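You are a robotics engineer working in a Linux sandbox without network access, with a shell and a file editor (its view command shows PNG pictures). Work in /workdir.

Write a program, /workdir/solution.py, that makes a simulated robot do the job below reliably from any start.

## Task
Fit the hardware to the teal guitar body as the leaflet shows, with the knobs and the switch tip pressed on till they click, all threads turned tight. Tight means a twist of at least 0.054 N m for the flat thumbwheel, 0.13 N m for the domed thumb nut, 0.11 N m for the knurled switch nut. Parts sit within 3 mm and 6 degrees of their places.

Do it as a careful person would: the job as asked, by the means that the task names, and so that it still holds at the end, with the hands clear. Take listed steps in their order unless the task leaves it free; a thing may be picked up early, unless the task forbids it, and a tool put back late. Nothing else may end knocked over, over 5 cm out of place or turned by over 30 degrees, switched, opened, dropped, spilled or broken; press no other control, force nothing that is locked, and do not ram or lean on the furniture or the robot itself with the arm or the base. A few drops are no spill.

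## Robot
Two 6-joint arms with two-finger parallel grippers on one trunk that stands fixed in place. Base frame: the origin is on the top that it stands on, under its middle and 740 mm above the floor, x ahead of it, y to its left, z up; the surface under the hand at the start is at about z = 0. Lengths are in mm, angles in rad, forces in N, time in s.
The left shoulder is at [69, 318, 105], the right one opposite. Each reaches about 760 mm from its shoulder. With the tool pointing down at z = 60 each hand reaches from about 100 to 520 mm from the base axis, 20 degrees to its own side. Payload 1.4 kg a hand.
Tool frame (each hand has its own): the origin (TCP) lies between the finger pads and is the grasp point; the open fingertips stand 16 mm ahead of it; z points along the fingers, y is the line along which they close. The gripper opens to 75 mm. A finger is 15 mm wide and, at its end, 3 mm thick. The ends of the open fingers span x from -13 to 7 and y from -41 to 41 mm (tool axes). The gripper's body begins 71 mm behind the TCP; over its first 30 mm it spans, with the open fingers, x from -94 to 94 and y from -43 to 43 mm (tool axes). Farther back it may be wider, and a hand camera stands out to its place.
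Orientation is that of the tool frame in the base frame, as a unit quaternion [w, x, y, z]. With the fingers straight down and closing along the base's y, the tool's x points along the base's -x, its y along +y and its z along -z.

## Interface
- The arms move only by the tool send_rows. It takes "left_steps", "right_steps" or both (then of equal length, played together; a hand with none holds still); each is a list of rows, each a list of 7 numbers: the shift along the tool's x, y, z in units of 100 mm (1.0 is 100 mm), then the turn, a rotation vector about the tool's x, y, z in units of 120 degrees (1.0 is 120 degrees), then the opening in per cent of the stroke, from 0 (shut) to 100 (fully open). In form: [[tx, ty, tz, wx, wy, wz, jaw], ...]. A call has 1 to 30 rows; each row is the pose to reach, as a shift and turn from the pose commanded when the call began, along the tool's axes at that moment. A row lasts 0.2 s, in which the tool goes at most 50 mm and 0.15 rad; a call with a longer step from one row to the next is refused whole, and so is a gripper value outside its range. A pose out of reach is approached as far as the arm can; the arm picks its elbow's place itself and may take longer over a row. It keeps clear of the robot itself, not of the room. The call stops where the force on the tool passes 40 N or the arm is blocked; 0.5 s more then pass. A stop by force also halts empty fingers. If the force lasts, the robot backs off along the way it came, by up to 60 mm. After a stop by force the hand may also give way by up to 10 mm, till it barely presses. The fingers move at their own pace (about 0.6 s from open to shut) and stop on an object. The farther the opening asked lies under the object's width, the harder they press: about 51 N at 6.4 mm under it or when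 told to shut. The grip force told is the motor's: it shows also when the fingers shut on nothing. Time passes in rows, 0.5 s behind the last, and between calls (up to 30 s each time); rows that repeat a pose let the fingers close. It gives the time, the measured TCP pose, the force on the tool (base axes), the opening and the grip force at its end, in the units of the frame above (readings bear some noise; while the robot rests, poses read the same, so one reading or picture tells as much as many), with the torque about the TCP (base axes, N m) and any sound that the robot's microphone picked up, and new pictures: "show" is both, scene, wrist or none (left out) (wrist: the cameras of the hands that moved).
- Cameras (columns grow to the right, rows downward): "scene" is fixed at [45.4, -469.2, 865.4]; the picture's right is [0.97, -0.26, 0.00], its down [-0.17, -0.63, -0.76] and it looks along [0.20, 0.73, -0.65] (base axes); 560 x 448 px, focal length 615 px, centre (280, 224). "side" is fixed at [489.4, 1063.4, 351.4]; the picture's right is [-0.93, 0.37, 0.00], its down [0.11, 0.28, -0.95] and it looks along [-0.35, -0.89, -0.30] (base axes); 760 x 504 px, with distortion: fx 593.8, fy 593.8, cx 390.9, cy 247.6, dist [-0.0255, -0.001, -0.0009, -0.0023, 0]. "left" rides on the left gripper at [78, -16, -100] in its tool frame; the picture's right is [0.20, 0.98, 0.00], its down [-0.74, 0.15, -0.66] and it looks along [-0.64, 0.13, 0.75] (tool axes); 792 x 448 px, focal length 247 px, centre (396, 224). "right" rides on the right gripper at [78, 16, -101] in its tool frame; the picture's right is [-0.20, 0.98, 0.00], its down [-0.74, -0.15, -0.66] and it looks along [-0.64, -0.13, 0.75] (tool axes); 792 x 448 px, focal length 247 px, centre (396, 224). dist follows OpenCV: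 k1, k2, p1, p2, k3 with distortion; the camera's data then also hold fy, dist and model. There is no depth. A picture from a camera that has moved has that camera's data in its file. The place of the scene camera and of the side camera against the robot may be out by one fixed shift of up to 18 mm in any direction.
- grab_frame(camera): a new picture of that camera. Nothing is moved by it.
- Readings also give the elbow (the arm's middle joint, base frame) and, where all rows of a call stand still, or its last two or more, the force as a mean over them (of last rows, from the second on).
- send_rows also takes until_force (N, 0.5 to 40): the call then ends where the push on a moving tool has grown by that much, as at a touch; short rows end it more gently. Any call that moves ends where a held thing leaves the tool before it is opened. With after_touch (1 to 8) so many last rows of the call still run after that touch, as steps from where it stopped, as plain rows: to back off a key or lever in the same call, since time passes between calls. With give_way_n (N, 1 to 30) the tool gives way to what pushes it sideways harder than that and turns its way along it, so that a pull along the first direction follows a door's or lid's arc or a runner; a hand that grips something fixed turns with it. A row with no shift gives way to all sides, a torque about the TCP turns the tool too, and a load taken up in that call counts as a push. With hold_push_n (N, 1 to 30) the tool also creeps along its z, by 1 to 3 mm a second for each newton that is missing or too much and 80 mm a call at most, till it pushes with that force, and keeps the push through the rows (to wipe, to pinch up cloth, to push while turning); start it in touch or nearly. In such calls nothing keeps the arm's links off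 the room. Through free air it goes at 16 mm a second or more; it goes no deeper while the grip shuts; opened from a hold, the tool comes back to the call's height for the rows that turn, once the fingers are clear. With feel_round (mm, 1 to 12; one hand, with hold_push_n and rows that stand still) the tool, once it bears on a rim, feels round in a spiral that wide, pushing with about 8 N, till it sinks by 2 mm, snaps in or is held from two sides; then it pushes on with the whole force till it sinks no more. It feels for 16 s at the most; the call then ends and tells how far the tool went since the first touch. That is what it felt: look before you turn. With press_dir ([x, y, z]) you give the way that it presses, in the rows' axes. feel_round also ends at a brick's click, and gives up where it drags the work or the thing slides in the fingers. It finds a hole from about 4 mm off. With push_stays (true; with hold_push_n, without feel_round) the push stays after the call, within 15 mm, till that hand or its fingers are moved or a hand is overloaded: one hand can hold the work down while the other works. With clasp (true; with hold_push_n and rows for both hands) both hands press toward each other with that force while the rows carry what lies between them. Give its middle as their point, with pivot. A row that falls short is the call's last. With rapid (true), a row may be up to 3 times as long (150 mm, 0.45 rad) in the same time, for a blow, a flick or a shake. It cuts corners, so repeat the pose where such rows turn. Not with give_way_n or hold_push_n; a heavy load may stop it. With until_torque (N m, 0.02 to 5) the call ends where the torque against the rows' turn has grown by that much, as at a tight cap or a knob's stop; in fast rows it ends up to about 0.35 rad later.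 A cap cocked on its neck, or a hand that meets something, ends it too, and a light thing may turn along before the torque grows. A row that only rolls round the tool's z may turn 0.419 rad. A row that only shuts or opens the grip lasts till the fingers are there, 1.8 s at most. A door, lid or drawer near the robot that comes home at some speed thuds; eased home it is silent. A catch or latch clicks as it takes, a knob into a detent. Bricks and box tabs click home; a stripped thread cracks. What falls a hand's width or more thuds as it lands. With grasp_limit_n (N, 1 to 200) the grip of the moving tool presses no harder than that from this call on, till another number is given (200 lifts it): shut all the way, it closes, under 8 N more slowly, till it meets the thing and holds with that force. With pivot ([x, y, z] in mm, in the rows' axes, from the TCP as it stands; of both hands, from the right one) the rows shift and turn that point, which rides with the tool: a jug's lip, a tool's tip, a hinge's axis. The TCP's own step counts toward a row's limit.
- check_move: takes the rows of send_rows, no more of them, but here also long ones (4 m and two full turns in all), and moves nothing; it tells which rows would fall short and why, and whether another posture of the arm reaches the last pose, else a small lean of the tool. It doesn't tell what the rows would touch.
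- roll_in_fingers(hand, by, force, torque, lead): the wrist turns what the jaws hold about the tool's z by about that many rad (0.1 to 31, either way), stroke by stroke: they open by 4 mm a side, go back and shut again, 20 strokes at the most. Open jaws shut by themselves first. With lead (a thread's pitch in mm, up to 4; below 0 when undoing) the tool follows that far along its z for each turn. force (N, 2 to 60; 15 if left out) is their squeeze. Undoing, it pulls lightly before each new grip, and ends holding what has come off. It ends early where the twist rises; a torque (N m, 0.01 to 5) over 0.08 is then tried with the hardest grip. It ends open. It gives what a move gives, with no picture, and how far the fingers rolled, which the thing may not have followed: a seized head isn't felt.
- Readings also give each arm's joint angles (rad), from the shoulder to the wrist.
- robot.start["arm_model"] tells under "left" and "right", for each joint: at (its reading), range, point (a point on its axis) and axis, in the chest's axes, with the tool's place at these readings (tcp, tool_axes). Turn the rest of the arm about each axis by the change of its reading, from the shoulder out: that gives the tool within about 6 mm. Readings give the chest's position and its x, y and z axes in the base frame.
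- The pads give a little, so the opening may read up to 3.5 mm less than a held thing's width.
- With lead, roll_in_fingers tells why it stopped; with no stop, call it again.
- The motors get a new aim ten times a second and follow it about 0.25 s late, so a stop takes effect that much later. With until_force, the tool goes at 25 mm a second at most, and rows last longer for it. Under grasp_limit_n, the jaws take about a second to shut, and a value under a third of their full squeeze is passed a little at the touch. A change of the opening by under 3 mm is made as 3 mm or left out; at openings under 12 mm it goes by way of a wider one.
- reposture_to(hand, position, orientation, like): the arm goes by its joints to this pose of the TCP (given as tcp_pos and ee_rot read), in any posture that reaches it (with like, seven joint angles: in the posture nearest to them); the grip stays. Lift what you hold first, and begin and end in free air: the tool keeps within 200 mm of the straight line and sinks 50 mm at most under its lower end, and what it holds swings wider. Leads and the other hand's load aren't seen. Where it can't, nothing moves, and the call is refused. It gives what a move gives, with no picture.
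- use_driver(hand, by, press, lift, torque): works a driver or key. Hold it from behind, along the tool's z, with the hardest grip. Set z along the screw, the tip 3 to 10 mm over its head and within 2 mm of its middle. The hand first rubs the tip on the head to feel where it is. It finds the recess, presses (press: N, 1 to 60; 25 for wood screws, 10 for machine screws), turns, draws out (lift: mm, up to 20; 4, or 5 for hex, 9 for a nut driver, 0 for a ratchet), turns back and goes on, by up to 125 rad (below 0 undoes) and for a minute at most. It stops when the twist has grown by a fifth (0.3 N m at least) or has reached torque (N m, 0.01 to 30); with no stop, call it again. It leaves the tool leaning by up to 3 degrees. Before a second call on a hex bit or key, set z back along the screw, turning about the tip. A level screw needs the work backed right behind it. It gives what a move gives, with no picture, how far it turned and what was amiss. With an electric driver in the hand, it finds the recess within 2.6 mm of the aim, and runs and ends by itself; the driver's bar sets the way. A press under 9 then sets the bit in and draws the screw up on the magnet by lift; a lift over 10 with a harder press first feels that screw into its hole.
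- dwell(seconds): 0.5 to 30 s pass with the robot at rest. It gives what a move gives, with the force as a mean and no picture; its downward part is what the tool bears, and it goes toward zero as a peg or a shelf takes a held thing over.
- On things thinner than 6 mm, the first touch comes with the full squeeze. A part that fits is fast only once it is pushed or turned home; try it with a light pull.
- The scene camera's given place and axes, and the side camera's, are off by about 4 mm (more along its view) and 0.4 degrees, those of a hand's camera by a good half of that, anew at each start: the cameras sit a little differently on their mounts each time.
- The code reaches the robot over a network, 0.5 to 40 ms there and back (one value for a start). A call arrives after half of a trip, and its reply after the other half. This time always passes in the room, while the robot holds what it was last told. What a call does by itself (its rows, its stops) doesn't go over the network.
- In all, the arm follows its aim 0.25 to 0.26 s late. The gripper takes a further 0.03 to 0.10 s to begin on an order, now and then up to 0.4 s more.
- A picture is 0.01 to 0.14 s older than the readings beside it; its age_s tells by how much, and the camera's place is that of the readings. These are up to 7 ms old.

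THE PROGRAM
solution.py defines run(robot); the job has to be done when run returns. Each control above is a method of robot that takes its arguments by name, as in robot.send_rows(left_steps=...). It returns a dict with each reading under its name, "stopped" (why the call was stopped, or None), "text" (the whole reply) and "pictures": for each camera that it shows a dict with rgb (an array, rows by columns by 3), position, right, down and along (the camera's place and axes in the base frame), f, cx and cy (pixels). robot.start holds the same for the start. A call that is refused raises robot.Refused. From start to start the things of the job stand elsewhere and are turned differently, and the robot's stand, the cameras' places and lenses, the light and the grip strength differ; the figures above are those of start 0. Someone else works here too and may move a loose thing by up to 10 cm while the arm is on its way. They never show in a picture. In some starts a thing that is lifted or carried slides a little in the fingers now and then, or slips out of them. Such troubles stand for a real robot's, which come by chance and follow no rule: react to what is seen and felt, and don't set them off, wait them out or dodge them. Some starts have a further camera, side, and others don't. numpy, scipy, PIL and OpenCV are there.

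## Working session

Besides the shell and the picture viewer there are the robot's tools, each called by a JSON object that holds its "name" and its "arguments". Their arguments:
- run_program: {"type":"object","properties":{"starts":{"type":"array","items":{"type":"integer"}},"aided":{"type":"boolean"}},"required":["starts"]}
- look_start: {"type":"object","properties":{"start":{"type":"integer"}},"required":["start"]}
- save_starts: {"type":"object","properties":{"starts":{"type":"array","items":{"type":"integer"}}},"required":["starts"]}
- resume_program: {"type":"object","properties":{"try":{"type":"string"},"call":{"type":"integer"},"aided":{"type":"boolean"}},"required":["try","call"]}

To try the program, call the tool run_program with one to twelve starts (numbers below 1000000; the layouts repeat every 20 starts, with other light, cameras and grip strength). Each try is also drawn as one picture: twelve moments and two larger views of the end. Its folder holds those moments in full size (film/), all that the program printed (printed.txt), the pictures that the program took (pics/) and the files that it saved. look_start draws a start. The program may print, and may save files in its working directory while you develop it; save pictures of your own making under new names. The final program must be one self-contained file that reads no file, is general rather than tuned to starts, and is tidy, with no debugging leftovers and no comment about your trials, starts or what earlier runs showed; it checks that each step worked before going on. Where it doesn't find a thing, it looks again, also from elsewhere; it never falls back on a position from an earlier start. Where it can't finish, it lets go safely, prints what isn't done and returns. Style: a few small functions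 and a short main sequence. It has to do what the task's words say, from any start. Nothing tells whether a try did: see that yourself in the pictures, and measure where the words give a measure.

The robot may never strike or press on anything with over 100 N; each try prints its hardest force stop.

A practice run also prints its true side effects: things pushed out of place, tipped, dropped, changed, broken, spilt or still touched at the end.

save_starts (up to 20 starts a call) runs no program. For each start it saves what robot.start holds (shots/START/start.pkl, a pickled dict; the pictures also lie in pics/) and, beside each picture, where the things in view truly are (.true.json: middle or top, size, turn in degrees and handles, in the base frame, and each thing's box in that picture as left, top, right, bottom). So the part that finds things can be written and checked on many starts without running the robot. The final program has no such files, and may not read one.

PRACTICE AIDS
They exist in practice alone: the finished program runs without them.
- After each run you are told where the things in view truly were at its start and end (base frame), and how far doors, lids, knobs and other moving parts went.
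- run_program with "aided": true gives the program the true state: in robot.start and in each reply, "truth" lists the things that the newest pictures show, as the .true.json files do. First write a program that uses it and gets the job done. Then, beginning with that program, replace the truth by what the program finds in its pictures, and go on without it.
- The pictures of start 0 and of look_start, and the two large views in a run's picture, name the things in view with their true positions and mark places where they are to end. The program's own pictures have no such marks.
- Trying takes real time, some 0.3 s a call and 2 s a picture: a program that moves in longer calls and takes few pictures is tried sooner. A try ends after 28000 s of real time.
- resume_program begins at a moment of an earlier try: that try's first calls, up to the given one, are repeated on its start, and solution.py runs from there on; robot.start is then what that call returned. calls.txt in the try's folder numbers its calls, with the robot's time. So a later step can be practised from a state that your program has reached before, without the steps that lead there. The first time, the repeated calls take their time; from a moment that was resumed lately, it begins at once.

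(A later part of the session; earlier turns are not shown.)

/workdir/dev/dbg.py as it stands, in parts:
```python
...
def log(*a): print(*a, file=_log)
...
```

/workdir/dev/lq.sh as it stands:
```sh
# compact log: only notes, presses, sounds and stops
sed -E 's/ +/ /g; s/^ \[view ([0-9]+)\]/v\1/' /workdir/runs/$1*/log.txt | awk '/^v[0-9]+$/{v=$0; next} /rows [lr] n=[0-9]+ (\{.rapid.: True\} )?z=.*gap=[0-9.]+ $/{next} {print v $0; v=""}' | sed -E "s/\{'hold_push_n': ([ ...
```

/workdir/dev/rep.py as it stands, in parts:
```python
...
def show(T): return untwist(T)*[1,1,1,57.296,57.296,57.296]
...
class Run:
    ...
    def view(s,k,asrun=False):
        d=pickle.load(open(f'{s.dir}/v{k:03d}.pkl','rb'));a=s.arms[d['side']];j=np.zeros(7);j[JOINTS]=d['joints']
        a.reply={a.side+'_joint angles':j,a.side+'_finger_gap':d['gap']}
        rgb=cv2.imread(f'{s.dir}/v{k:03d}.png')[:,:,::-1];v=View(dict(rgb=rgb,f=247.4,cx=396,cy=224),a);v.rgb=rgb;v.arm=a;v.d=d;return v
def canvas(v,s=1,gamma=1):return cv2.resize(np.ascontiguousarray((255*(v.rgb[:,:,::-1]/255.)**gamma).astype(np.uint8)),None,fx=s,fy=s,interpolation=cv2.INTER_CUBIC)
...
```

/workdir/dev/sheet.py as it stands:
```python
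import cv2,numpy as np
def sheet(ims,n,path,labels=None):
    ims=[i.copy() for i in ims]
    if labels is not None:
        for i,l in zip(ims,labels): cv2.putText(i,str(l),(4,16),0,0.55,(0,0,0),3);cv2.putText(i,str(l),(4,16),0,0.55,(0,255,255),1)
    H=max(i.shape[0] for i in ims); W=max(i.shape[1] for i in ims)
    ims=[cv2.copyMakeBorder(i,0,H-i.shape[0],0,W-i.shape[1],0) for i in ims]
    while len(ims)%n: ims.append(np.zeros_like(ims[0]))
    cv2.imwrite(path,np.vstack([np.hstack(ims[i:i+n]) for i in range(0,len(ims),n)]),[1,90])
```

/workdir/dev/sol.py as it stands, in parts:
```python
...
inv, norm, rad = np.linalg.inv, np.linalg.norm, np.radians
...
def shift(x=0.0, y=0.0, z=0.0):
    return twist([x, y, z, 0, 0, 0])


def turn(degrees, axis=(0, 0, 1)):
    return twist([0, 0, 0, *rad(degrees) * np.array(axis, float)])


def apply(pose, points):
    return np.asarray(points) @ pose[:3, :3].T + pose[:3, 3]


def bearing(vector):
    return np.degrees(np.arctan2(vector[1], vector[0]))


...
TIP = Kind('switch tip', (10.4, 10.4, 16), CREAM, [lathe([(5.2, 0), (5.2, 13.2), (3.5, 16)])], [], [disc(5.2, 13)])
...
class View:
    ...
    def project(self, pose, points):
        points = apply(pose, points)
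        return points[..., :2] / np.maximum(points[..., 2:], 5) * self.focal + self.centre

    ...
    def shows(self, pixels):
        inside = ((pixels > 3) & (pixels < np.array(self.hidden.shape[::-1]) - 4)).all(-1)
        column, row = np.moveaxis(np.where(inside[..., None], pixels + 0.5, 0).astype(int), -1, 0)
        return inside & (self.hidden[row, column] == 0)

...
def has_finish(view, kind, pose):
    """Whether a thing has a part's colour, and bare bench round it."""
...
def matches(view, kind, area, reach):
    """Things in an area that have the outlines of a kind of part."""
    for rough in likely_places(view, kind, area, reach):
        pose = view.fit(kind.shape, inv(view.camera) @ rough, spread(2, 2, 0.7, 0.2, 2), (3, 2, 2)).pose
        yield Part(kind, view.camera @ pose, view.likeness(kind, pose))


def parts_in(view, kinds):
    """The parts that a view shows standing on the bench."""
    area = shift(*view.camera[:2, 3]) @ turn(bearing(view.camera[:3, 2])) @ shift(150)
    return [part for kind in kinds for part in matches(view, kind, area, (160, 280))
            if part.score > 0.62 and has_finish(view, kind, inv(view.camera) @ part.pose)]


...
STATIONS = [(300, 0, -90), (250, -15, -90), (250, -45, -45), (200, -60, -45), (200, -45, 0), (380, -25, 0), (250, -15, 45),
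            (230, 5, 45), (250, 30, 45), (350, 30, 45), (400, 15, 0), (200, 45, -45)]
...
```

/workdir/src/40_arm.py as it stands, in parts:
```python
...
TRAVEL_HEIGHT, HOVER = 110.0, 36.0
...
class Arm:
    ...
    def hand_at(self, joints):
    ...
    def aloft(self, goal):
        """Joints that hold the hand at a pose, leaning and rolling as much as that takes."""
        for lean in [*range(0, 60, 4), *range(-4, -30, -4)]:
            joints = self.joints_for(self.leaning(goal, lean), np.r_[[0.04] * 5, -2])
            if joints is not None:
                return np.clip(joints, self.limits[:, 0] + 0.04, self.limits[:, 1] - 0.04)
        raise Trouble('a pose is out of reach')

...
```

```bash
cd /workdir; for s in 74 75 63 67; do bash dev/sm.sh 028_start$s | cut -c1-520; done
```

```text
35:55 0 jack plate r0 . . AT(-0.6 -0.6 -0.2) AT(-0.3 0.8 -0.3) AT(1.6 -0.8 -0.1) AT(0.6 -0.4 -8.1) sits 0.97@-10.4 
92:135 1 gold pickup r0 . . [113 the right hand stopped in row 2 (right hand): the held thing] v53 dropped [(array([122.8 , -64.14, 2. , -0.05, -0.08, 176.75]), np.float64(0.9245457972774773))] r0 . AT(0.6 -0.2 -7.7) sits 0.95@-12.7 
140:209 2 black pickup r0 . AT(0.9 0.1 -8.3) sits 0.86@-12.3 
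166:241 3 washer r0 . . AT(0.9 1.2 10.8) AT(0.3 0.6 4.3) sits 0.81@-0.4 
205:301 4 thumbwheel l0 . AT(0.8 -1.3 22.6) AT(-0.3 0.5 17.0) tight@1085 sits 0.83@2.5 
267:375 5 thumbwheel r0 . . AT(0.3 0.6 18.9) tight@1082 sits 0.73@2.6 
331:463 6 ring r0 . . AT(0.4 0.1 1.9) sits 0.97@1.2 
360:514 7 ring r0 . . AT(1.1 -0.3 3.0) sits 0.96@0.9 
391:565 8 switch nut r0 . . AT(1.0 0.6 9.6) pull(8.78>8.53) tight@2053 sits 0.89@5.1 
473:680 9 tailpiece r0 . . [489 the right hand stopped in row 2 (right hand): the held thing] v170 dropped [(array([150.22, -8.46, 4.35, -0. , -0.01, 42.42]), np.float64(0.8586248186507491))] r0 . AT(0.0 0.9 14.3) sits 0.84@0.5 
514:747 10 bridge r0 . . AT(-0.1 0.8 18.5) sits 0.79@8.3 
544:798 11 switch tip r0 . [549 the robot is in the way of its right hand] r0 . [574 the robot is in the way of its right hand] r0 . [590 the robot is in the way of its right hand] r0 . [606 the robot is in the way of its right hand] r0 . [622 the robot is in the way of its right hand] r0 . [647 the robot is in the way of its right hand] r0 . [663 the robot is in the way of its right hand] r0 . [681 the robot is in the way of its right hand]

34:53 0 jack plate l0 . [51 the jack plate slid in the fingers] l0 . AT(-0.3 -0.3 -7.8) sits 0.96@-13.1 
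78:115 1 gold pickup l0 . AT(1.2 -0.4 -6.6) sits 0.96@-11.1 
104:146 2 black pickup l0 . AT(0.2 -0.3 -7.4) sits 0.87@-13.4 
130:177 3 washer l0 . AT(0.3 0.4 4.4) sits 0.84@2.0 
154:205 4 thumbwheel l0 . AT(0.3 -0.4 21.7) tight@1097 sits 0.80@2.3 
208:269 5 thumbwheel l0 . [213 the thumbwheel is no longer where it was] l0 . AT(0.4 -0.2 14.4) tight@1089 sits 0.79@2.2 
277:365 6 ring l0 . AT(0.7 -0.0 2.5) sits 0.95@1.1 
301:393 7 ring l0 . AT(0.0 -1.0 3.9) sits 0.95@1.3 
325:421 8 switch nut l0 . AT(0.3 0.2 10.2) pull(10.74>10.84) tight@2067 sits 0.85@4.8 
400:512 9 tailpiece l0 . . thud [416 the left hand stopped in row 2 (left hand): the held thing l] v148 dropped [(array([146.57, 109.87, 3.31, 0.04, -0.02, 127.24]), np.float64(0.9016331915185263))] l0 . AT(0.8 0.3 13.5) sits 0.90@1.9 
441:577 10 bridge l0 . AT(0.8 0.2 15.5) sits 0.82@7.8 
467:606 11 switch tip l0

36:53 0 jack plate l0 . thud [49 the left hand stopped in row 3 (left hand): the held thing l] v29 dropped [(array([391.69, 465.35, 0.83, -0. , 0. , 86.63]), np.float64(0.8265946558120569))] l0 . [65 the jack plate slid in the fingers] l0 . AT(-1.1 0.4 -0.5) AT(-0.6 0.3 -0.5) AT(0.0 0.4 -0.5) AT(0.9 -0.7 -0.2) AT(-0.8 -0.8 -0.2) AT(0.9 1.1 -0.3) AT(0.3 -1.1 -0.2) [135 the jack plate does not go on] l0 . AT(-0.0 0.2 -7.6) sits 0.95@-13.2 
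162:223 1 gold pickup l0 . AT(0.8 -0.3 -7.7) sits 0.95@-12.1 
188:254 2 black pickup r0 . [201 the fingers missed the black pickup] r0 [229 the black pickup is out of reach] r0 [257 the black pickup is out of reach] r0 [285 the black pickup is out of reach] r0 [313 the black pickup is out of reach] r0 [341 the black pickup is out of reach] r0 [369 the black pickup is out of reach] r0 [397 the black pickup is out of reach]

34:53 0 jack plate r0 . . AT(-0.8 0.5 -0.2) AT(0.8 0.4 -0.1) AT(-0.1 -1.4 -0.3) AT(0.2 -0.0 -8.0) sits 0.97@-11.1 
94:135 1 gold pickup r0 . . AT(0.4 -0.6 -8.0) sits 0.91@-13.2 
129:191 2 black pickup r0 . AT(0.6 -0.1 -8.0) sits 0.87@-11.2 
155:222 3 washer r0 . . AT(-0.3 0.6 3.6) sits 0.86@0.6 
186:273 4 thumbwheel l0 . AT(-0.7 -0.0 12.5) tight@1092 sits 0.81@2.0 
258:359 5 thumbwheel r0 . . AT(-0.2 -1.1 12.9) tight@1086 sits 0.72@2.5 
319:446 6 ring r0 . . AT(1.1 0.4 12.1) AT(0.2 -1.0 2.3) sits 0.97@0.4 
357:505 7 ring r0 . . AT(0.3 -0.0 1.0) sits 0.97@0.5 
386:555 8 switch nut r0 . . AT(0.4 0.1 9.2) pull(9.31>9.2) tight@2118 sits 0.89@5.0 
477:680 9 tailpiece r0 . . AT(-0.1 -0.5 12.9) sits 0.83@1.5 
507:731 10 bridge r0 . . AT(-0.5 0.2 14.9) sits 0.83@6.9 
537:782 11 switch tip r0 . AT(-0.7 1.6 20.4) snap sits 0.87@17.9 
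566:813 12 domed nut r0 . . AT(0.3 0.4 20.1) pull(19.43>19.56) tight@2059 sits 0.80@14.8 
649:928 13 domed nut r12.0 . . AT(0.2 0.8 19.6) pull(19.4>19.37) tight@2077 sits 0.86@14.8 
741:1054 14 orange knob l0 . AT(-0.5 0.1 6.0) snap sits 0.96@1.1 
774:1088 15 orange knob l0 . AT(0.5 -0.6 4.8) sits 0.92@2.6 [813 the orange knob is not home] l0 sits 0.97@3.3 snap sits 0.98@1.6 
835:1147 16 black knob l0 . AT(0.3 -0.4 3.5) snap sits 0.78@1.6 
868:1182 17 black knob l0 . AT(-0.0 -0.2 7.0) snap sits 0.82@1.4
```

```bash
cd /workdir; sed -n '104,114p;482,490p;544,562p' /tmp/028_start74.txt; grep "^switch tip\|^body" runs/028_start74/log.txt runs/028_start75/log.txt;  sed -n '410,417p' /tmp/028_start75.txt; sed -n '38,50p;188,212p' /tmp/028_start63.txt; grep -h "would meet the robot" runs/028_start74/log.txt | grep "#" | cut -c1-330 | head -3
```

```text
 #168 t=199.1 rows r n=5 push3 z=22.5 Fz=4.0 gap=52.0 
v51 part [114.42 -76.18 3.07 0. -0. 29.02] like 0.93
 landed True [1.84 0.4 ]
 #173 t=203.4 rows r n=3 push3 z=36.9 Fz=1.5 gap=37.2 
 raised -14.544084607773948 -14.56882945742514
v52 held [ -2.74 0. -15.17] [ -2.16 -0.15 -15.17 0. 0.27 0.09] like 0.91 sup 0.71
CHECKPOINT 175 1 gold pickup held
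 ease 0.3964210935134913 0
 #176 t=205.9 rows r n=2 z=130.7 Fz=-1.2 gap=0.0 stopped in row 2 (right hand): the held thing left the tool
TROUBLE the right hand stopped in row 2 (right hand): the held thing left the tool; 
v53 dropped [(array([122.8 , -64.14, 2. , -0.05, -0.08, 176.75]), np.float64(0.9245457972774773))]
 #712 t=828.5 rows r n=5 push3 z=21.2 Fz=3.6 gap=32.4 
v168 part [ 151.78 -15.34 3.85 0. 0. -121.21] like 0.79
 landed True [-0.02 -0.46]
v169 held [ 0.02 0. -0.03] [ 0.11 0.14 -0.03 0.18 0. 179.88] like 0.85 sup 0.67
CHECKPOINT 716 9 tailpiece held
 ease 0.29371089834860187 180
 #717 t=831.5 rows r n=2 z=129.8 Fz=-1.1 gap=0.0 stopped in row 2 (right hand): the held thing left the tool
TROUBLE the right hand stopped in row 2 (right hand): the held thing left the tool; 
v170 dropped [(array([150.22, -8.46, 4.35, -0. , -0.01, 42.42]), np.float64(0.8586248186507491))]
CHECKPOINT 798 11 switch tip 
 arm right 0
 check right hand would fall short: row 9 (row 9: the arm would meet the robot's body; short by 6.0 mm and 0.0 rad; a
v190 spot [ 80.45 -24.08 3.97 0.01 0. -0.09] score 0.92 moved [-3.46 1.65] 0
 #806 t=916.1 rows r n=2 z=35.5 Fz=1.0 gap=23.2 right hand out of reach, approached as far as the arm can: row 2 (row 2: the arm would meet the robot's body; short by 8.0
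TROUBLE the robot is in the way of its right hand
 arm right 0
v191 cpu 1.6
v192 cpu 1.9
v193 cpu 2.2
v194 cpu 1.9
v195 cpu 2.0
v196 cpu 1.9
v197 cpu 1.9
v198 cpu 1.9
v199 cpu 2.0
v200 cpu 2.1
v201 cpu 1.7
v202 cpu 1.4
runs/028_start74/log.txt:body [ 332.09 -139.21   43.59    0.      0.     -0.07]
runs/028_start74/log.txt:switch tip [ 83.9  -25.73  -0.11   0.     0.   -33.01] 0.7907779667399795
runs/028_start75/log.txt:body [334.62 163.72  43.75   0.     0.    -0.24]
runs/028_start75/log.txt:switch tip [101.69 240.13  -0.11   0.     0.   -92.94] 0.6556958421855653
v146 part [150.9 121.76 3.02 0. -0. 150.5 ] like 0.80
 landed True [-1.87 -1.12]
v147 held [ 1.9 0. -0.06] [ 1.93 -0.45 -0.06 0.18 -0. -179.66] like 0.86 sup 0.78
CHECKPOINT 546 9 tailpiece held
 ease 0.38621700432777617 180
 #547 t=677.0 rows l n=2 z=125.2 Fz=-0.3 gap=0.0 heard: thud | stopped in row 2 (left hand): the held thing left the tool
TROUBLE the left hand stopped in row 2 (left hand): the held thing left the tool; 
v148 dropped [(array([146.57, 109.87, 3.31, 0.04, -0.02, 127.24]), np.float64(0.9016331915185263))]
 cpu 1.9
v26 spot [386.7 474.39 0.82 0.07 -0.08 84.41] score 0.90 moved [-0.01 -1.05] 4.414421494408018
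 #60 t=89.5 rows l n=5 push3 z=16.3 Fz=4.0 gap=42.2 
v27 part [386.33 474.39 1.73 0. -0. 82.9 ] like 0.89
 landed True [ 0.21 -0.47]
 #65 t=93.7 rows l n=3 push3 z=24.6 Fz=5.5 gap=26.3 
 raised -8.899382813344104 -9.072010526781892
v28 held [-0.5 0. -9.67] [-0.09 -0.09 -9.67 0. 0.15 0.08] like 0.89 sup 0.75
CHECKPOINT 67 0 jack plate held
 ease 0.27170018663781703 180
 #69 t=96.5 rows l n=24 z=126.0 Fz=1.4 gap=0.0 heard: thud | stopped in row 3 (left hand): the held thing left the tool
TROUBLE the left hand stopped in row 3 (left hand): the held thing left the tool; 
v29 dropped [(array([391.69, 465.35, 0.83, -0. , 0. , 86.63]), np.float64(0.8265946558120569))]
CHECKPOINT 254 2 black pickup 
 arm right 0
 check left hand would fall short: row 7, 8, 9, 10 (row 7: the arm would meet the robot's body; short by 6.0 mm and 0
 check left hand would fall short: row 8, 9, 10 (row 8: the arm would meet the robot's body; short by 24.0 mm and 0.0
 check left hand would fall short: row 9, 10 (row 9: the arm would meet the robot's body; short by 7.0 mm and 0.0 rad
 check left hand would fall short: row 8, 9 (row 8: the arm would meet the robot's body; short by 15.0 mm and 0.0 rad
 check left hand would fall short: row 10 (row 10: the arm would meet the robot's body; short by 27.0 mm and 0.0 rad;
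 check left hand would fall short: row 9, 10 (row 9: the arm would meet the robot's body; short by 11.0 mm and 0.0 ra
 check left hand would fall short: row 9 (row 9: the arm would meet the robot's body; short by 5.0 mm and 0.0 rad; an
v76 spot [149.78 215.64 1.63 0.05 -0.1 54.07] score 0.83 moved [1.39 2.02] -0.20371024632332535
 #269 t=273.3 rows l n=5 push3 z=28.9 Fz=4.6 gap=52.2 
v77 part [149.94 214.19 2.19 0. -0. 53.78] like 0.81
 landed True [1.52 3.08]
TROUBLE the fingers missed the black pickup
 arm right 0
v78 cpu 1.8
v79 cpu 2.3
v80 cpu 2.2
v81 cpu 1.5
v82 cpu 2.4
v83 cpu 2.2
v84 cpu 2.4
v85 cpu 2.2
v86 cpu 2.4
v87 cpu 2.2
  #806 t=916.1 rows r n=2  z=35.5 Fz=1.0 gap=23.2 right hand out of reach, approached as far as the arm can: row 2 (row 2: the arm would meet the robot's body; short by 8.0 mm and 0.0 rad)
  #848 t=971.7 rows r n=5 {'hold_push_n': 3} z=25.6 Fz=0.3 gap=23.2 right hand out of reach, approached as far as the arm can: row 2 (row 2: the arm would meet the robot's body; short by 0.0 mm and 0.0 rad)
  #881 t=1024.0 rows r n=3  z=31.0 Fz=1.2 gap=23.2 right hand out of reach, approached as far as the arm can: row 3 (row 3: the arm would meet the robot's body; short by 4.0 mm and 0.0 rad)
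```

```bash
cd /workdir/dev; grep -n "" ../runs/028_start63/log.txt | sed -n '/view 76\]/,/view 78\]/p' | cut -c1-150; sed -n '213,232p' /tmp/028_start63.txt | grep -v cpu; grep -h "^switch tip\|^body" ../runs/02[2-8]*/log.txt | cut -c1-70; cat > t1.py <<'E'
from rep import *
ims=[]
for r,k in (('028_start63',76),('028_start63',77),('028_start63',78),('028_start74',190)):
    R=Run(r);v=R.view(k);im=canvas(v,1,.8);ims.append(im);print(k,show(v.d['hand']),v.d['joints'])
print(R.arms['left'].limits.T)
sheet(ims,2,'../view/a.jpg')
E
python3 t1.py
```

```text
421:  [view 76]
422:    spot [149.78 215.64   1.63   0.05  -0.1   54.07] score 0.83 moved [1.39 2.02] -0.20371024632332535
423:  #267 t=270.5 rows l n=1  z=47.5 Fz=0.4 gap=52.5 
424:  #268 t=271.8 rows l n=4  z=28.8 Fz=6.3 gap=52.2 
425:  #269 t=273.3 rows l n=5 {'hold_push_n': 3} z=28.9 Fz=4.6 gap=52.2 
426:  [view 77]
427:    part [149.94 214.19   2.19   0.    -0.    53.78] like 0.81
428:    landed True [1.52 3.08]
429:  #271 t=274.6 rows l n=3  z=38.4 Fz=-0.7 gap=52.5 
430:  #272 t=275.6 rows l n=2  z=43.2 Fz=-0.8 gap=52.5 
431:  #273 t=276.7 rows l n=1  z=45.8 Fz=1.6 gap=0.0 
432:TROUBLE the fingers missed the black pickup
433:  #274 t=277.6 rows l n=1  z=44.7 Fz=1.5 gap=10.0 
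434:  #275 t=278.4 rows l n=1  z=73.8 Fz=-1.1 gap=10.0 
435:    arm right 0
436:  #276 t=279.6 rows l n=3  z=124.7 Fz=-1.1 gap=74.7 
437:  #277 t=284.3 rows l n=20  z=133.9 Fz=-1.6 gap=74.7 
438:  [view 78]
 check left hand would fall short: row 7, 8, 9, 10 (row 7: the arm would meet the robot's body; short by 25.0 mm and 
 check left hand would fall short: row 7, 8, 9, 10 (row 7: the arm would meet the robot's body; short by 35.0 mm and 
 check left hand would fall short: row 7, 8, 9, 10 (row 7: the arm would meet the robot's body; short by 16.0 mm and 
 check left hand would fall short: row 7, 8, 9, 10 (row 7: the arm would meet the robot's body; short by 28.0 mm and 
 check left hand would fall short: row 7, 8, 9, 10 (row 7: the arm would meet the robot's body; short by 12.0 mm and 
 check left hand would fall short: row 7, 8, 9, 10 (row 7: the arm would meet the robot's body; short by 20.0 mm and 
 check left hand would fall short: row 7, 8, 9, 10 (row 7: the arm would meet the robot's body; short by 7.0 mm and 0
 check left hand would fall short: row 7, 8, 9, 10 (row 7: the arm would meet the robot's body; short by 13.0 mm and 
 check left hand would fall short: row 8, 9, 10 (row 8: the arm would meet the robot's body; short by 37.0 mm and 0.0
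 check left hand would fall short: row 7, 8, 9, 10 (row 7: the arm would meet the robot's body; short by 5.0 mm and 0
 check left hand would fall short: row 8, 9 (row 8: the arm would meet the robot's body; short by 33.0 mm and 0.0 rad
 check left hand would fall short: row 8, 9, 10 (row 8: the arm would meet the robot's body; short by 32.0 mm and 0.0
 check left hand would fall short: row 8, 9 (row 8: the arm would meet the robot's body; short by 27.0 mm and 0.0 rad
 check left hand would fall short: row 8, 9, 10 (row 8: the arm would meet the robot's body; short by 27.0 mm and 0.0
TROUBLE the black pickup is out of reach
 arm right 0
body [336.58 162.4   43.52   0.     0.    -0.15]
switch tip [102.18 238.01  -0.01   0.     0.    -0.05] 0.9205168766524
body [ 335.16 -136.8    43.66    0.      0.     -0.45]
body [350.38  50.01  44.02   0.     0.    -2.44]
switch tip [212.11 249.37  -0.07   0.     0.   -33.05] 0.8984008224307
body [ 349.64 -134.44   44.17    0.      0.     -0.13]
switch tip [189.17 102.36  -0.1    0.     0.   -92.98] 0.7855511583374
body [ 354.76 -144.47   44.38    0.      0.     -1.91]
switch tip [235.83 115.9   -0.08   0.     0.   -32.7 ] 0.7942360751519
body [354.15  52.85  44.28   0.     0.    -2.23]
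switch tip [108.55 192.85  -0.04   0.     0.   -93.28] 0.7208206739609
body [ 353.94 -143.18   44.38    0.      0.     -1.18]
switch tip [233.05 119.    -0.04   0.     0.   -33.07] 0.8487278512283
body [355.98  50.63  43.94   0.     0.    -3.1 ]
switch tip [110.67 190.8   -0.06   0.     0.   -93.89] 0.8077979861516
body [347.78  51.9   44.4    0.     0.    -2.32]
switch tip [209.46 251.12  -0.07   0.     0.   -33.18] 0.8927720938275
body [ 348.67 -134.76   44.24    0.      0.      0.15]
switch tip [189.96 101.21  -0.09   0.     0.   -92.97] 0.8149235336055
body [ 332.09 -139.21   43.59    0.      0.     -0.07]
switch tip [ 83.9  -25.73  -0.11   0.     0.   -33.01] 0.7907779667399
body [334.62 163.72  43.75   0.     0.    -0.24]
switch tip [101.69 240.13  -0.11   0.     0.   -92.94] 0.6556958421855
76 [148.32 214.14  38.74  17.58   6.01  54.02] [ 0.48 -0.21  2.35  1.37  1.65  1.42]
77 [150.14 215.47  10.44  17.77   5.65  53.49] [ 0.48 -0.16  2.43  1.24  1.66  1.41]
78 [379.56 339.9  120.88  -0.21   0.16 -82.51] [-0.03  0.23  1.54  1.44  1.58 -1.49]
190 [ 85.43 -25.55  42.67   0.27  -0.45  72.18] [1.44 0.2  1.85 1.02 1.51 0.17]
[[-2.58 -1.54  0.03 -1.54  0.03 -2.06]
 [ 3.02  2.06  3.05  1.54  3.11  2.06]]
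```

View /workdir/view/a.jpg

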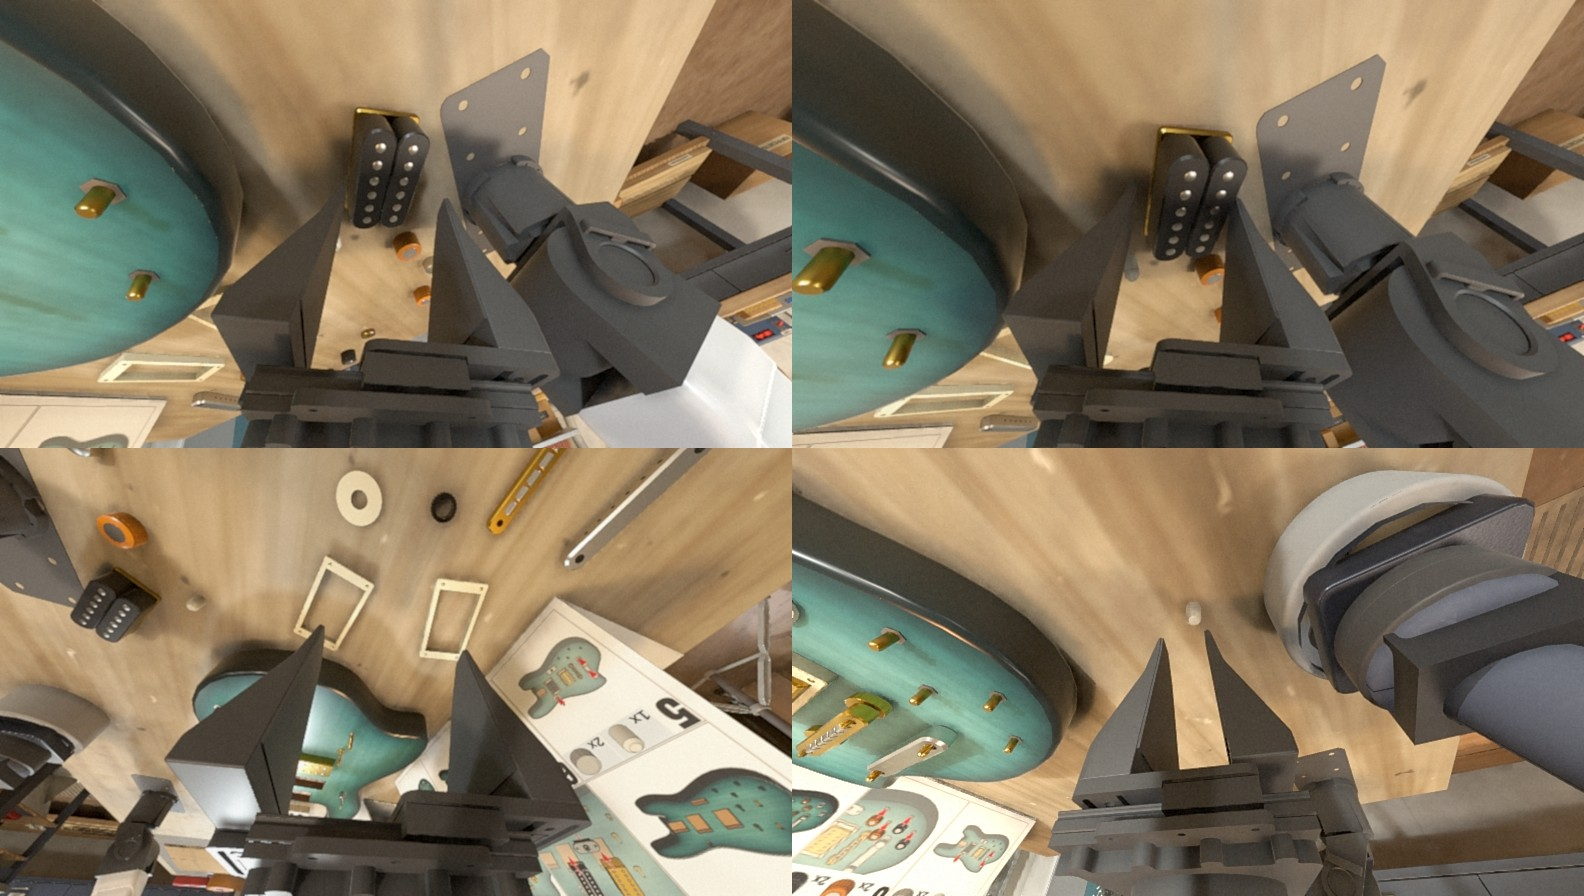

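```bash
cd /workdir/dev; cat > t1.py <<'E'
from rep import *
R=Run('028_start75');ims=[];lab=[]
P=shift(102,239)
for k in list(range(R.ncal+1,R.ncal+13))+list(range(R.n-35,R.n+1)):
    v=R.view(k);T=inv(v.camera)@P;u=v.project(T,[0,0,8])
    if not (10<u[0]<782 and 10<u[1]<440 and T[2,3]>10): continue
    ms=[m for m in matches(v,TIP,P,(30,30)) if norm(m.place-P[:2,3])<12]
    al=[m for m in parts_in(v,[TIP]) if norm(m.place-P[:2,3])<12]
    area = shift(*v.camera[:2, 3]) @ turn(bearing(v.camera[:3, 2])) @ shift(150)
    print(k,u,[(round(m.score,2),bool(has_finish(v,TIP,inv(v.camera)@m.pose))) for m in ms],len(al),(inv(area)@P)[:2,3])
    ims.append(cv2.resize(cv2.getRectSubPix(canvas(v,1,.8),(80,80),tuple(map(float,u))),None,fx=2.4,fy=2.4,interpolation=cv2.INTER_CUBIC));lab.append(k)
sheet(ims,8,'../view/a.jpg',lab)
E
python3 t1.py
```

```text
14 [107.69 129.14] [(np.float64(0.78), True)] 0 [ -65.26 -263.38]
15 [180.56 133.78] [(np.float64(0.66), True)] 1 [ -63.43 -198.69]
165 [ 72.17 128.72] [(np.float64(0.75), True)] 0 [ -64.31 -297.86]
166 [149.62 135.12] [(np.float64(0.73), True)] 0 [ -61.43 -228.91]
177 [121.18 138.62] [(np.float64(0.69), True)] 0 [ -60.03 -253.7 ]
178 [196.07 144.12] [(np.float64(0.69), True), (np.float64(0.24), False)] 0 [ -51.55 -190.58]
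189 [114.67 135.47] [(np.float64(0.77), True)] 0 [ -63.2  -257.37]
190 [186.07 137.14] [(np.float64(0.65), True), (np.float64(0.23), False)] 0 [ -60.55 -194.32]
```

View /workdir/view/a.jpg

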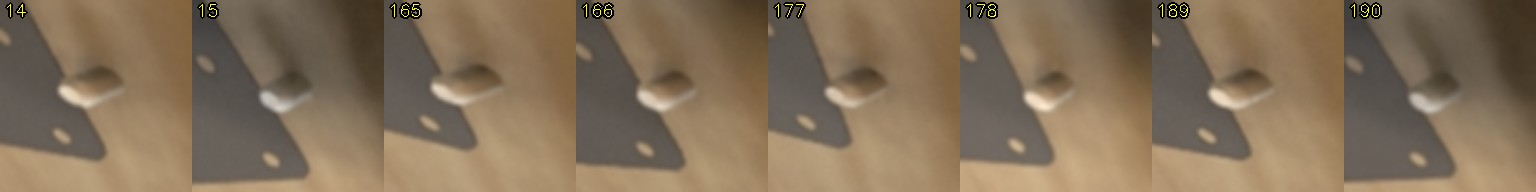

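```bash
cd /workdir/dev; cat > cover3.py <<'E'
from rep import *
R=Run('028_start75');a=R.arms['left'];v=R.view(14)
G=np.array([(x,y,8) for x in range(70,640,15) for y in range(-90,680,15) if np.hypot(x-60,y-300)>68 and np.hypot(x,y)>75 and np.hypot(x-60,y-300)<600 and not (x>200 and y<70)])
def quality(radius,out,roll):
    try: j=a.aloft(shift(*a.foot,TRAVEL_HEIGHT+10)@turn(out)@shift(radius)@turn(roll))
    except Trouble: return None
    C=a.hand_at(j)@a.mount;u=v.project(inv(C),G);ok=v.shows(u)&(apply(inv(C),G)[:,2]>20)&(u[:,0]>25)&(u[:,0]<767)&(u[:,1]>14)
    area=shift(*C[:2,3])@turn(bearing(C[:3,2]))@shift(150);L=apply(inv(area),G);ok&=(abs(L[:,0])<150)&(abs(L[:,1])<265)
    c=C[:3,3]
    for centre,r,h in (((60,300),45,140),((0,0),55,300)):
        for s in np.linspace(.03,.95,25):
            p=G+s*(c-G);ok&=~((norm(p[:,:2]-centre,axis=1)<r)&(p[:,2]<h))
    d=norm(G-c,axis=1)
    return ok*(c[2]/d)**1.5   # steep and near is good
def report(S):
    Q=np.sort([quality(*s) for s in S],axis=0)[::-1];return Q[0],Q[1]
def pic(q):
    im=np.zeros((52,39),np.uint8)
    for (x,y,_),t in zip(G,q): im[(y+90)//15,(x-70)//15]=40+215*min(t,1)
    return cv2.resize(cv2.applyColorMap(im[::-1],cv2.COLORMAP_JET),None,fx=9,fy=9,interpolation=0)
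cand=[(r,o,ro) for r in (200,250,320) for o in range(-75,76,15) for ro in (-112,-90,-60,0,60,90,112)]
QC={c:quality(*c) for c in cand};S=list(STATIONS);ims=[pic(q) for q in report(S)]
for n in range(4):
    base=[quality(*s) for s in S]
    def merit(q):
        Q=np.sort(base+[q],axis=0)[::-1];return np.minimum(Q[0],.7).sum()+np.minimum(Q[1],.6).sum()
    ok=[c for c in cand if QC[c] is not None and np.hypot(*(a.foot+c[0]*np.array([np.cos(rad(c[1])),np.sin(rad(c[1]))])))>200]
    b=max(ok,key=lambda c:merit(QC[c]));S.append(b);print(b,merit(QC[b]))
ims+=[pic(q) for q in report(S)]
sheet(ims,4,'../view/a.jpg',['best','second','best+','second+'])
E
python3 cover3.py
```

```text
(320, 45, 60) 1923.0604092626595
(320, -15, -90) 1943.145508183422
(200, 60, 112) 1962.5825185426008
(320, 30, -112) 1974.5543159626131
```

View /workdir/view/a.jpg

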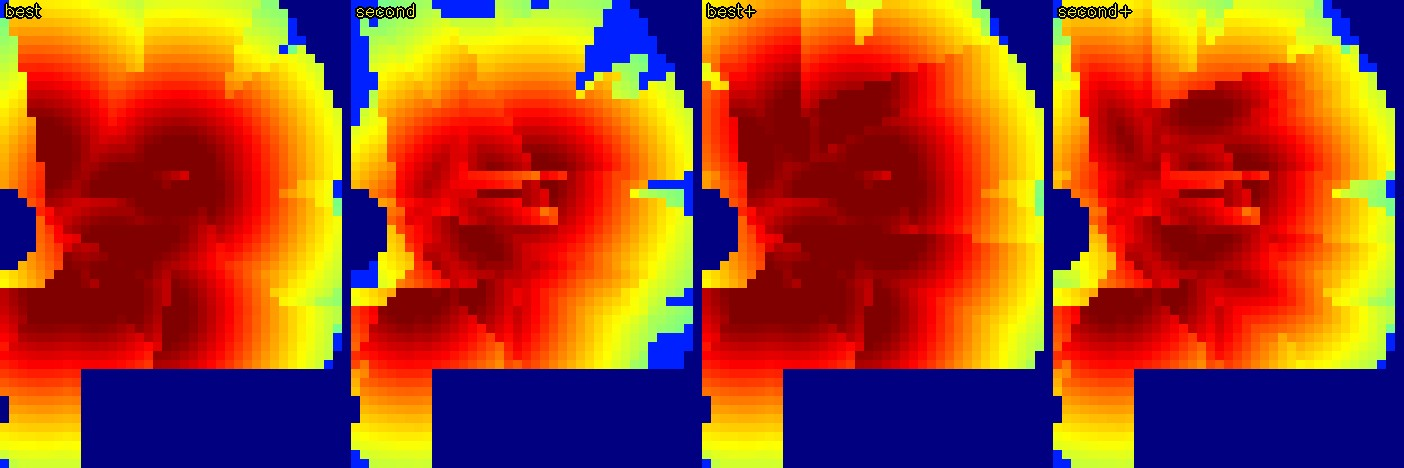

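```bash
cd /workdir; for r in 028_start75 028_start63 028_start67 028_start74; do echo $r; sed -n '/CHECKPOINT .* 0 jack plate/,/gold pickup/p' /tmp/$r.txt | grep "held \[\|TROUBLE\|raised" | cut -c1-120 | head -16; done
```

```text
028_start75
 raised -11.395462339672216 -10.742314921481542
v28 held [ -6.21 0. -11.35] [ -6.5 0.24 -11.34 -0. 0.51 -0.2 ] like 0.89 sup 0.65
 held [ -6.5 0.24 -11.34] [ -5.49 -0.23 -11.35 0. 0.51 -0.02] like 0.91 sup 0.62
 held [ -6.5 0.24 -11.34] [ -5.2 -0.22 -11.36 -0. 0.51 -0.11] like 0.90 sup 0.76
TROUBLE the jack plate slid in the fingers
 raised -10.444809423936995 -11.202053850220604
v33 held [ -2.34 0. -11.81] [ -1.43 -0.09 -11.81 0. -0.05 -0.01] like 0.89 sup 0.87
 held [ -1.43 -0.09 -11.81] [ -1.29 -0.13 -11.81 0. -0.05 0.02] like 0.94 sup 0.75
 held [ -1.43 -0.09 -11.81] [ -1.16 -0.19 -11.81 0. -0.05 -0.04] like 0.94 sup 0.72
 held [ -1.43 -0.09 -11.81] [ -1.29 -0.16 -11.81 0. -0.05 -0.03] like 0.94 sup 0.72
028_start63
 raised -8.899382813344104 -9.072010526781892
v28 held [-0.5 0. -9.67] [-0.09 -0.09 -9.67 0. 0.15 0.08] like 0.89 sup 0.75
TROUBLE the left hand stopped in row 3 (left hand): the held thing left the tool; 
 raised -9.322115361458367 -9.217409086925679
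v32 held [-4.63 0. -9.82] [-4.41 -0.26 -9.82 0. 0.08 0.21] like 0.89 sup 0.78
 held [-4.41 -0.26 -9.82] [-3.3 -0.28 -9.82 0. 0.08 0.2 ] like 0.88 sup 0.58
 held [-4.41 -0.26 -9.82] [-3.21 -0.2 -9.82 0. 0.08 0.07] like 0.89 sup 0.62
TROUBLE the jack plate slid in the fingers
 raised -10.152345503838825 -10.363559758848979
v37 held [ -1.73 0. -10.96] [ -1.61 -0.12 -10.96 -0.37 -0. 179.93] like 0.93 sup 0.84
 held [ -1.61 -0.12 -10.96] [ -1.35 -0.2 -10.96 0.37 0. -179.99] like 0.93 sup 0.63
 held [ -1.61 -0.12 -10.96] [ -1.44 -0.14 -10.96 -0.37 -0. 179.9 ] like 0.94 sup 0.71
 held [ -1.61 -0.12 -10.96] [ -1.79 0. -10.96 -0.37 -0. 179.82] like 0.94 sup 0.66
 held [ -1.61 -0.12 -10.96] [ -1.21 -0.23 -10.96 -0.37 -0. 179.9 ] like 0.94 sup 0.68
 held [ -1.61 -0.12 -10.96] [ -1.78 -0.04 -10.96 -0.37 -0. 179.83] like 0.95 sup 0.66
 held [ -1.61 -0.12 -10.96] [ -1.35 -0.21 -10.96 -0.37 -0. 179.89] like 0.94 sup 0.74
028_start67
 raised -10.468615368306768 -10.207114992844465
v28 held [ 0.73 0. -10.81] [ 0.71 -0.05 -10.81 -0.21 -0. 179.91] like 0.85 sup 0.56
 raised -9.962473165707184 -9.478423144521862
v31 held [ -6.28 0. -10.08] [ -6.7 0.14 -10.08 0. -0.14 -0.16] like 0.86 sup 0.64
 held [ -6.7 0.14 -10.08] [ -6.76 0.39 -10.08 0. -0.14 -0.46] like 0.94 sup 0.77
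 held [ -6.7 0.14 -10.08] [ -6.79 0.16 -10.08 0. -0.14 -0.25] like 0.94 sup 0.70
 held [ -6.7 0.14 -10.08] [ -6.8 0.14 -10.08 0. -0.14 -0.24] like 0.95 sup 0.72
 held [ -6.7 0.14 -10.08] [ -6.76 0.14 -10.08 0. -0.14 -0.25] like 0.95 sup 0.71
 held [ -6.7 0.14 -10.08] [ -6.78 0.12 -10.08 0. -0.14 -0.24] like 0.94 sup 0.72
 held [ -6.7 0.14 -10.08] [ -6.71 0.1 -10.08 0. -0.14 -0.22] like 0.95 sup 0.71
 held [ -6.7 0.14 -10.08] [ -6.74 0.11 -10.08 0. -0.14 -0.22] like 0.95 sup 0.73
 held [ -6.7 0.14 -10.08] [ -6.66 0.17 -10.08 0. -0.14 -0.3 ] like 0.95 sup 0.80
 held [ -6.7 0.14 -10.08] [ -6.69 0.14 -10.08 0. -0.14 -0.24] like 0.95 sup 0.78
028_start74
 raised -9.78740849463183 -11.049410633347769
v29 held [ -0.88 0. -11.66] [ -0.55 0.25 -11.66 -0. 0.03 -0.22] like 0.89 sup 0.85
 raised -10.703043216669926 -10.666241968599182
v32 held [ -1.82 0. -11.27] [ -2.01 -0.05 -11.27 -0. -0.17 0.06] like 0.90 sup 0.72
 held [ -2.01 -0.05 -11.27] [ -2.28 0.02 -11.27 0. -0.17 -0.04] like 0.91 sup 0.78
 held [ -2.01 -0.05 -11.27] [ -2.37 0.12 -11.27 0. -0.17 -0.18] like 0.93 sup 0.77
 held [ -2.01 -0.05 -11.27] [ -2.34 0.05 -11.27 -0. -0.17 -0.02] like 0.92 sup 0.79
 held [ -2.01 -0.05 -11.27] [ -2.29 0.16 -11.27 0. -0.17 -0.14] like 0.92 sup 0.79
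 held [ -2.01 -0.05 -11.27] [ -2.34 0.08 -11.27 -0. -0.17 -0.02] like 0.92 sup 0.81
 held [ -2.01 -0.05 -11.27] [ -2.32 0.13 -11.27 0. -0.17 -0.15] like 0.92 sup 0.81
 held [ -2.01 -0.05 -11.27] [ -2.3 0.06 -11.27 -0. -0.17 -0.02] like 0.92 sup 0.76
 held [ -2.01 -0.05 -11.27] [ -2.38 0.15 -11.27 0. -0.17 -0.14] like 0.92 sup 0.76
 held [ -2.01 -0.05 -11.27] [ -2.35 0.05 -11.27 -0. -0.17 -0.02] like 0.92 sup 0.76
```

```bash
cd /workdir/dev; cat > t2.py <<'E'
import re,glob,numpy as np,collections
np.set_printoptions(precision=2,suppress=True,linewidth=200)
D=collections.defaultdict(list)
num=lambda s:[float(x) for x in re.findall(r'-?\d+\.?\d*(?:e-?\d+)?',s)]
for f in sorted(glob.glob('../runs/02[6-9]*/log.txt')+glob.glob('../runs/03*/log.txt')):
    later=[];kind=None;last=None
    for l in open(f):
        if l.startswith('CHECKPOINT'):
            if last and kind: D[kind].append(last)
            last=None;later=[];kind=' '.join(l.split()[3:]).replace(' held','') if 'held' in l else None
        elif kind and l.startswith('    held'):
            x=num(l);later.append(np.array(x[3:5])-x[:2])
        elif kind and l.startswith('    AT') and later:
            x=num(l);last=np.r_[np.mean(later,0),np.std(later,0)[0],x[5:7]]
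        elif 'TROUBLE' in l: last=None
for k,v in D.items():
    v=np.array(v);print('%-13s n=%2d later-hover x %5.2f+-%.2f y %5.2f+-%.2f within %.2f | peg-hover x %5.2f+-%.2f y %5.2f+-%.2f | peg-later x %5.2f+-%.2f y %5.2f+-%.2f'%(k,len(v),v[:,0].mean(),v[:,0].std(),v[:,1].mean(),v[:,1].std(),v[:,2].mean(),v[:,3].mean(),v[:,3].std(),v[:,4].mean(),v[:,4].std(),(v[:,3]-v[:,0]).mean(),(v[:,3]-v[:,0]).std(),(v[:,4]-v[:,1]).mean(),(v[:,4]-v[:,1]).std()))
E
python3 t2.py
```

```text
Traceback (most recent call last):
  File "/workdir/dev/t2.py", line 9, in <module>
    if last and kind: D[kind].append(last)
       ^^^^
ValueError: The truth value of an array with more than one element is ambiguous. Use a.any() or a.all()
```

```bash
cd /workdir/dev; sed -i 's/if last and kind/if last is not None and kind/' t2.py; python3 t2.py
```

```text
jack plate    n= 8 later-hover x  0.00+-0.29 y  0.01+-0.11 within 0.17 | peg-hover x  0.05+-0.47 y  0.06+-0.28 | peg-later x  0.05+-0.41 y  0.05+-0.28
gold pickup   n= 7 later-hover x  0.11+-0.44 y  0.08+-0.07 within 0.05 | peg-hover x -0.44+-0.48 y  0.36+-0.40 | peg-later x -0.55+-0.63 y  0.27+-0.41
black pickup  n= 7 later-hover x  0.16+-0.37 y  0.05+-0.13 within 0.05 | peg-hover x -0.32+-0.48 y  0.07+-0.35 | peg-later x -0.48+-0.52 y  0.02+-0.37
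washer        n= 7 later-hover x  0.01+-0.02 y  0.01+-0.07 within 0.02 | peg-hover x -0.21+-0.38 y  0.09+-0.31 | peg-later x -0.22+-0.36 y  0.08+-0.35
thumbwheel    n=14 later-hover x  0.02+-0.16 y  0.00+-0.04 within 0.11 | peg-hover x -0.14+-0.38 y  0.05+-0.53 | peg-later x -0.16+-0.34 y  0.05+-0.53
ring          n=14 later-hover x  0.02+-0.03 y -0.09+-0.06 within 0.03 | peg-hover x -0.13+-0.47 y  0.19+-0.79 | peg-later x -0.15+-0.47 y  0.28+-0.82
switch nut    n= 7 later-hover x  0.01+-0.02 y -0.01+-0.02 within 0.04 | peg-hover x -0.48+-0.43 y  0.01+-0.11 | peg-later x -0.48+-0.44 y  0.03+-0.10
tailpiece     n= 5 later-hover x  0.04+-0.08 y  0.04+-0.07 within 0.05 | peg-hover x -0.47+-0.42 y  0.01+-0.54 | peg-later x -0.51+-0.44 y -0.03+-0.54
bridge        n= 5 later-hover x -0.13+-0.08 y -0.02+-0.05 within 0.03 | peg-hover x -0.27+-0.48 y -0.45+-0.21 | peg-later x -0.14+-0.41 y -0.43+-0.19
switch tip    n= 3 later-hover x -0.04+-0.26 y  0.00+-0.00 within 0.12 | peg-hover x -0.63+-0.83 y  0.14+-0.07 | peg-later x -0.60+-0.63 y  0.14+-0.07
domed nut     n= 4 later-hover x -0.03+-0.03 y -0.01+-0.02 within 0.05 | peg-hover x -0.57+-0.15 y  0.13+-0.13 | peg-later x -0.54+-0.12 y  0.14+-0.11
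orange knob   n= 2 later-hover x -0.04+-0.04 y -0.04+-0.06 within 0.14 | peg-hover x  0.32+-0.03 y  0.05+-0.47 | peg-later x  0.36+-0.07 y  0.09+-0.54
black knob    n= 2 later-hover x -0.03+-0.04 y  0.04+-0.00 within 0.03 | peg-hover x  0.38+-0.12 y -0.16+-0.27 | peg-later x  0.41+-0.16 y -0.20+-0.27
```

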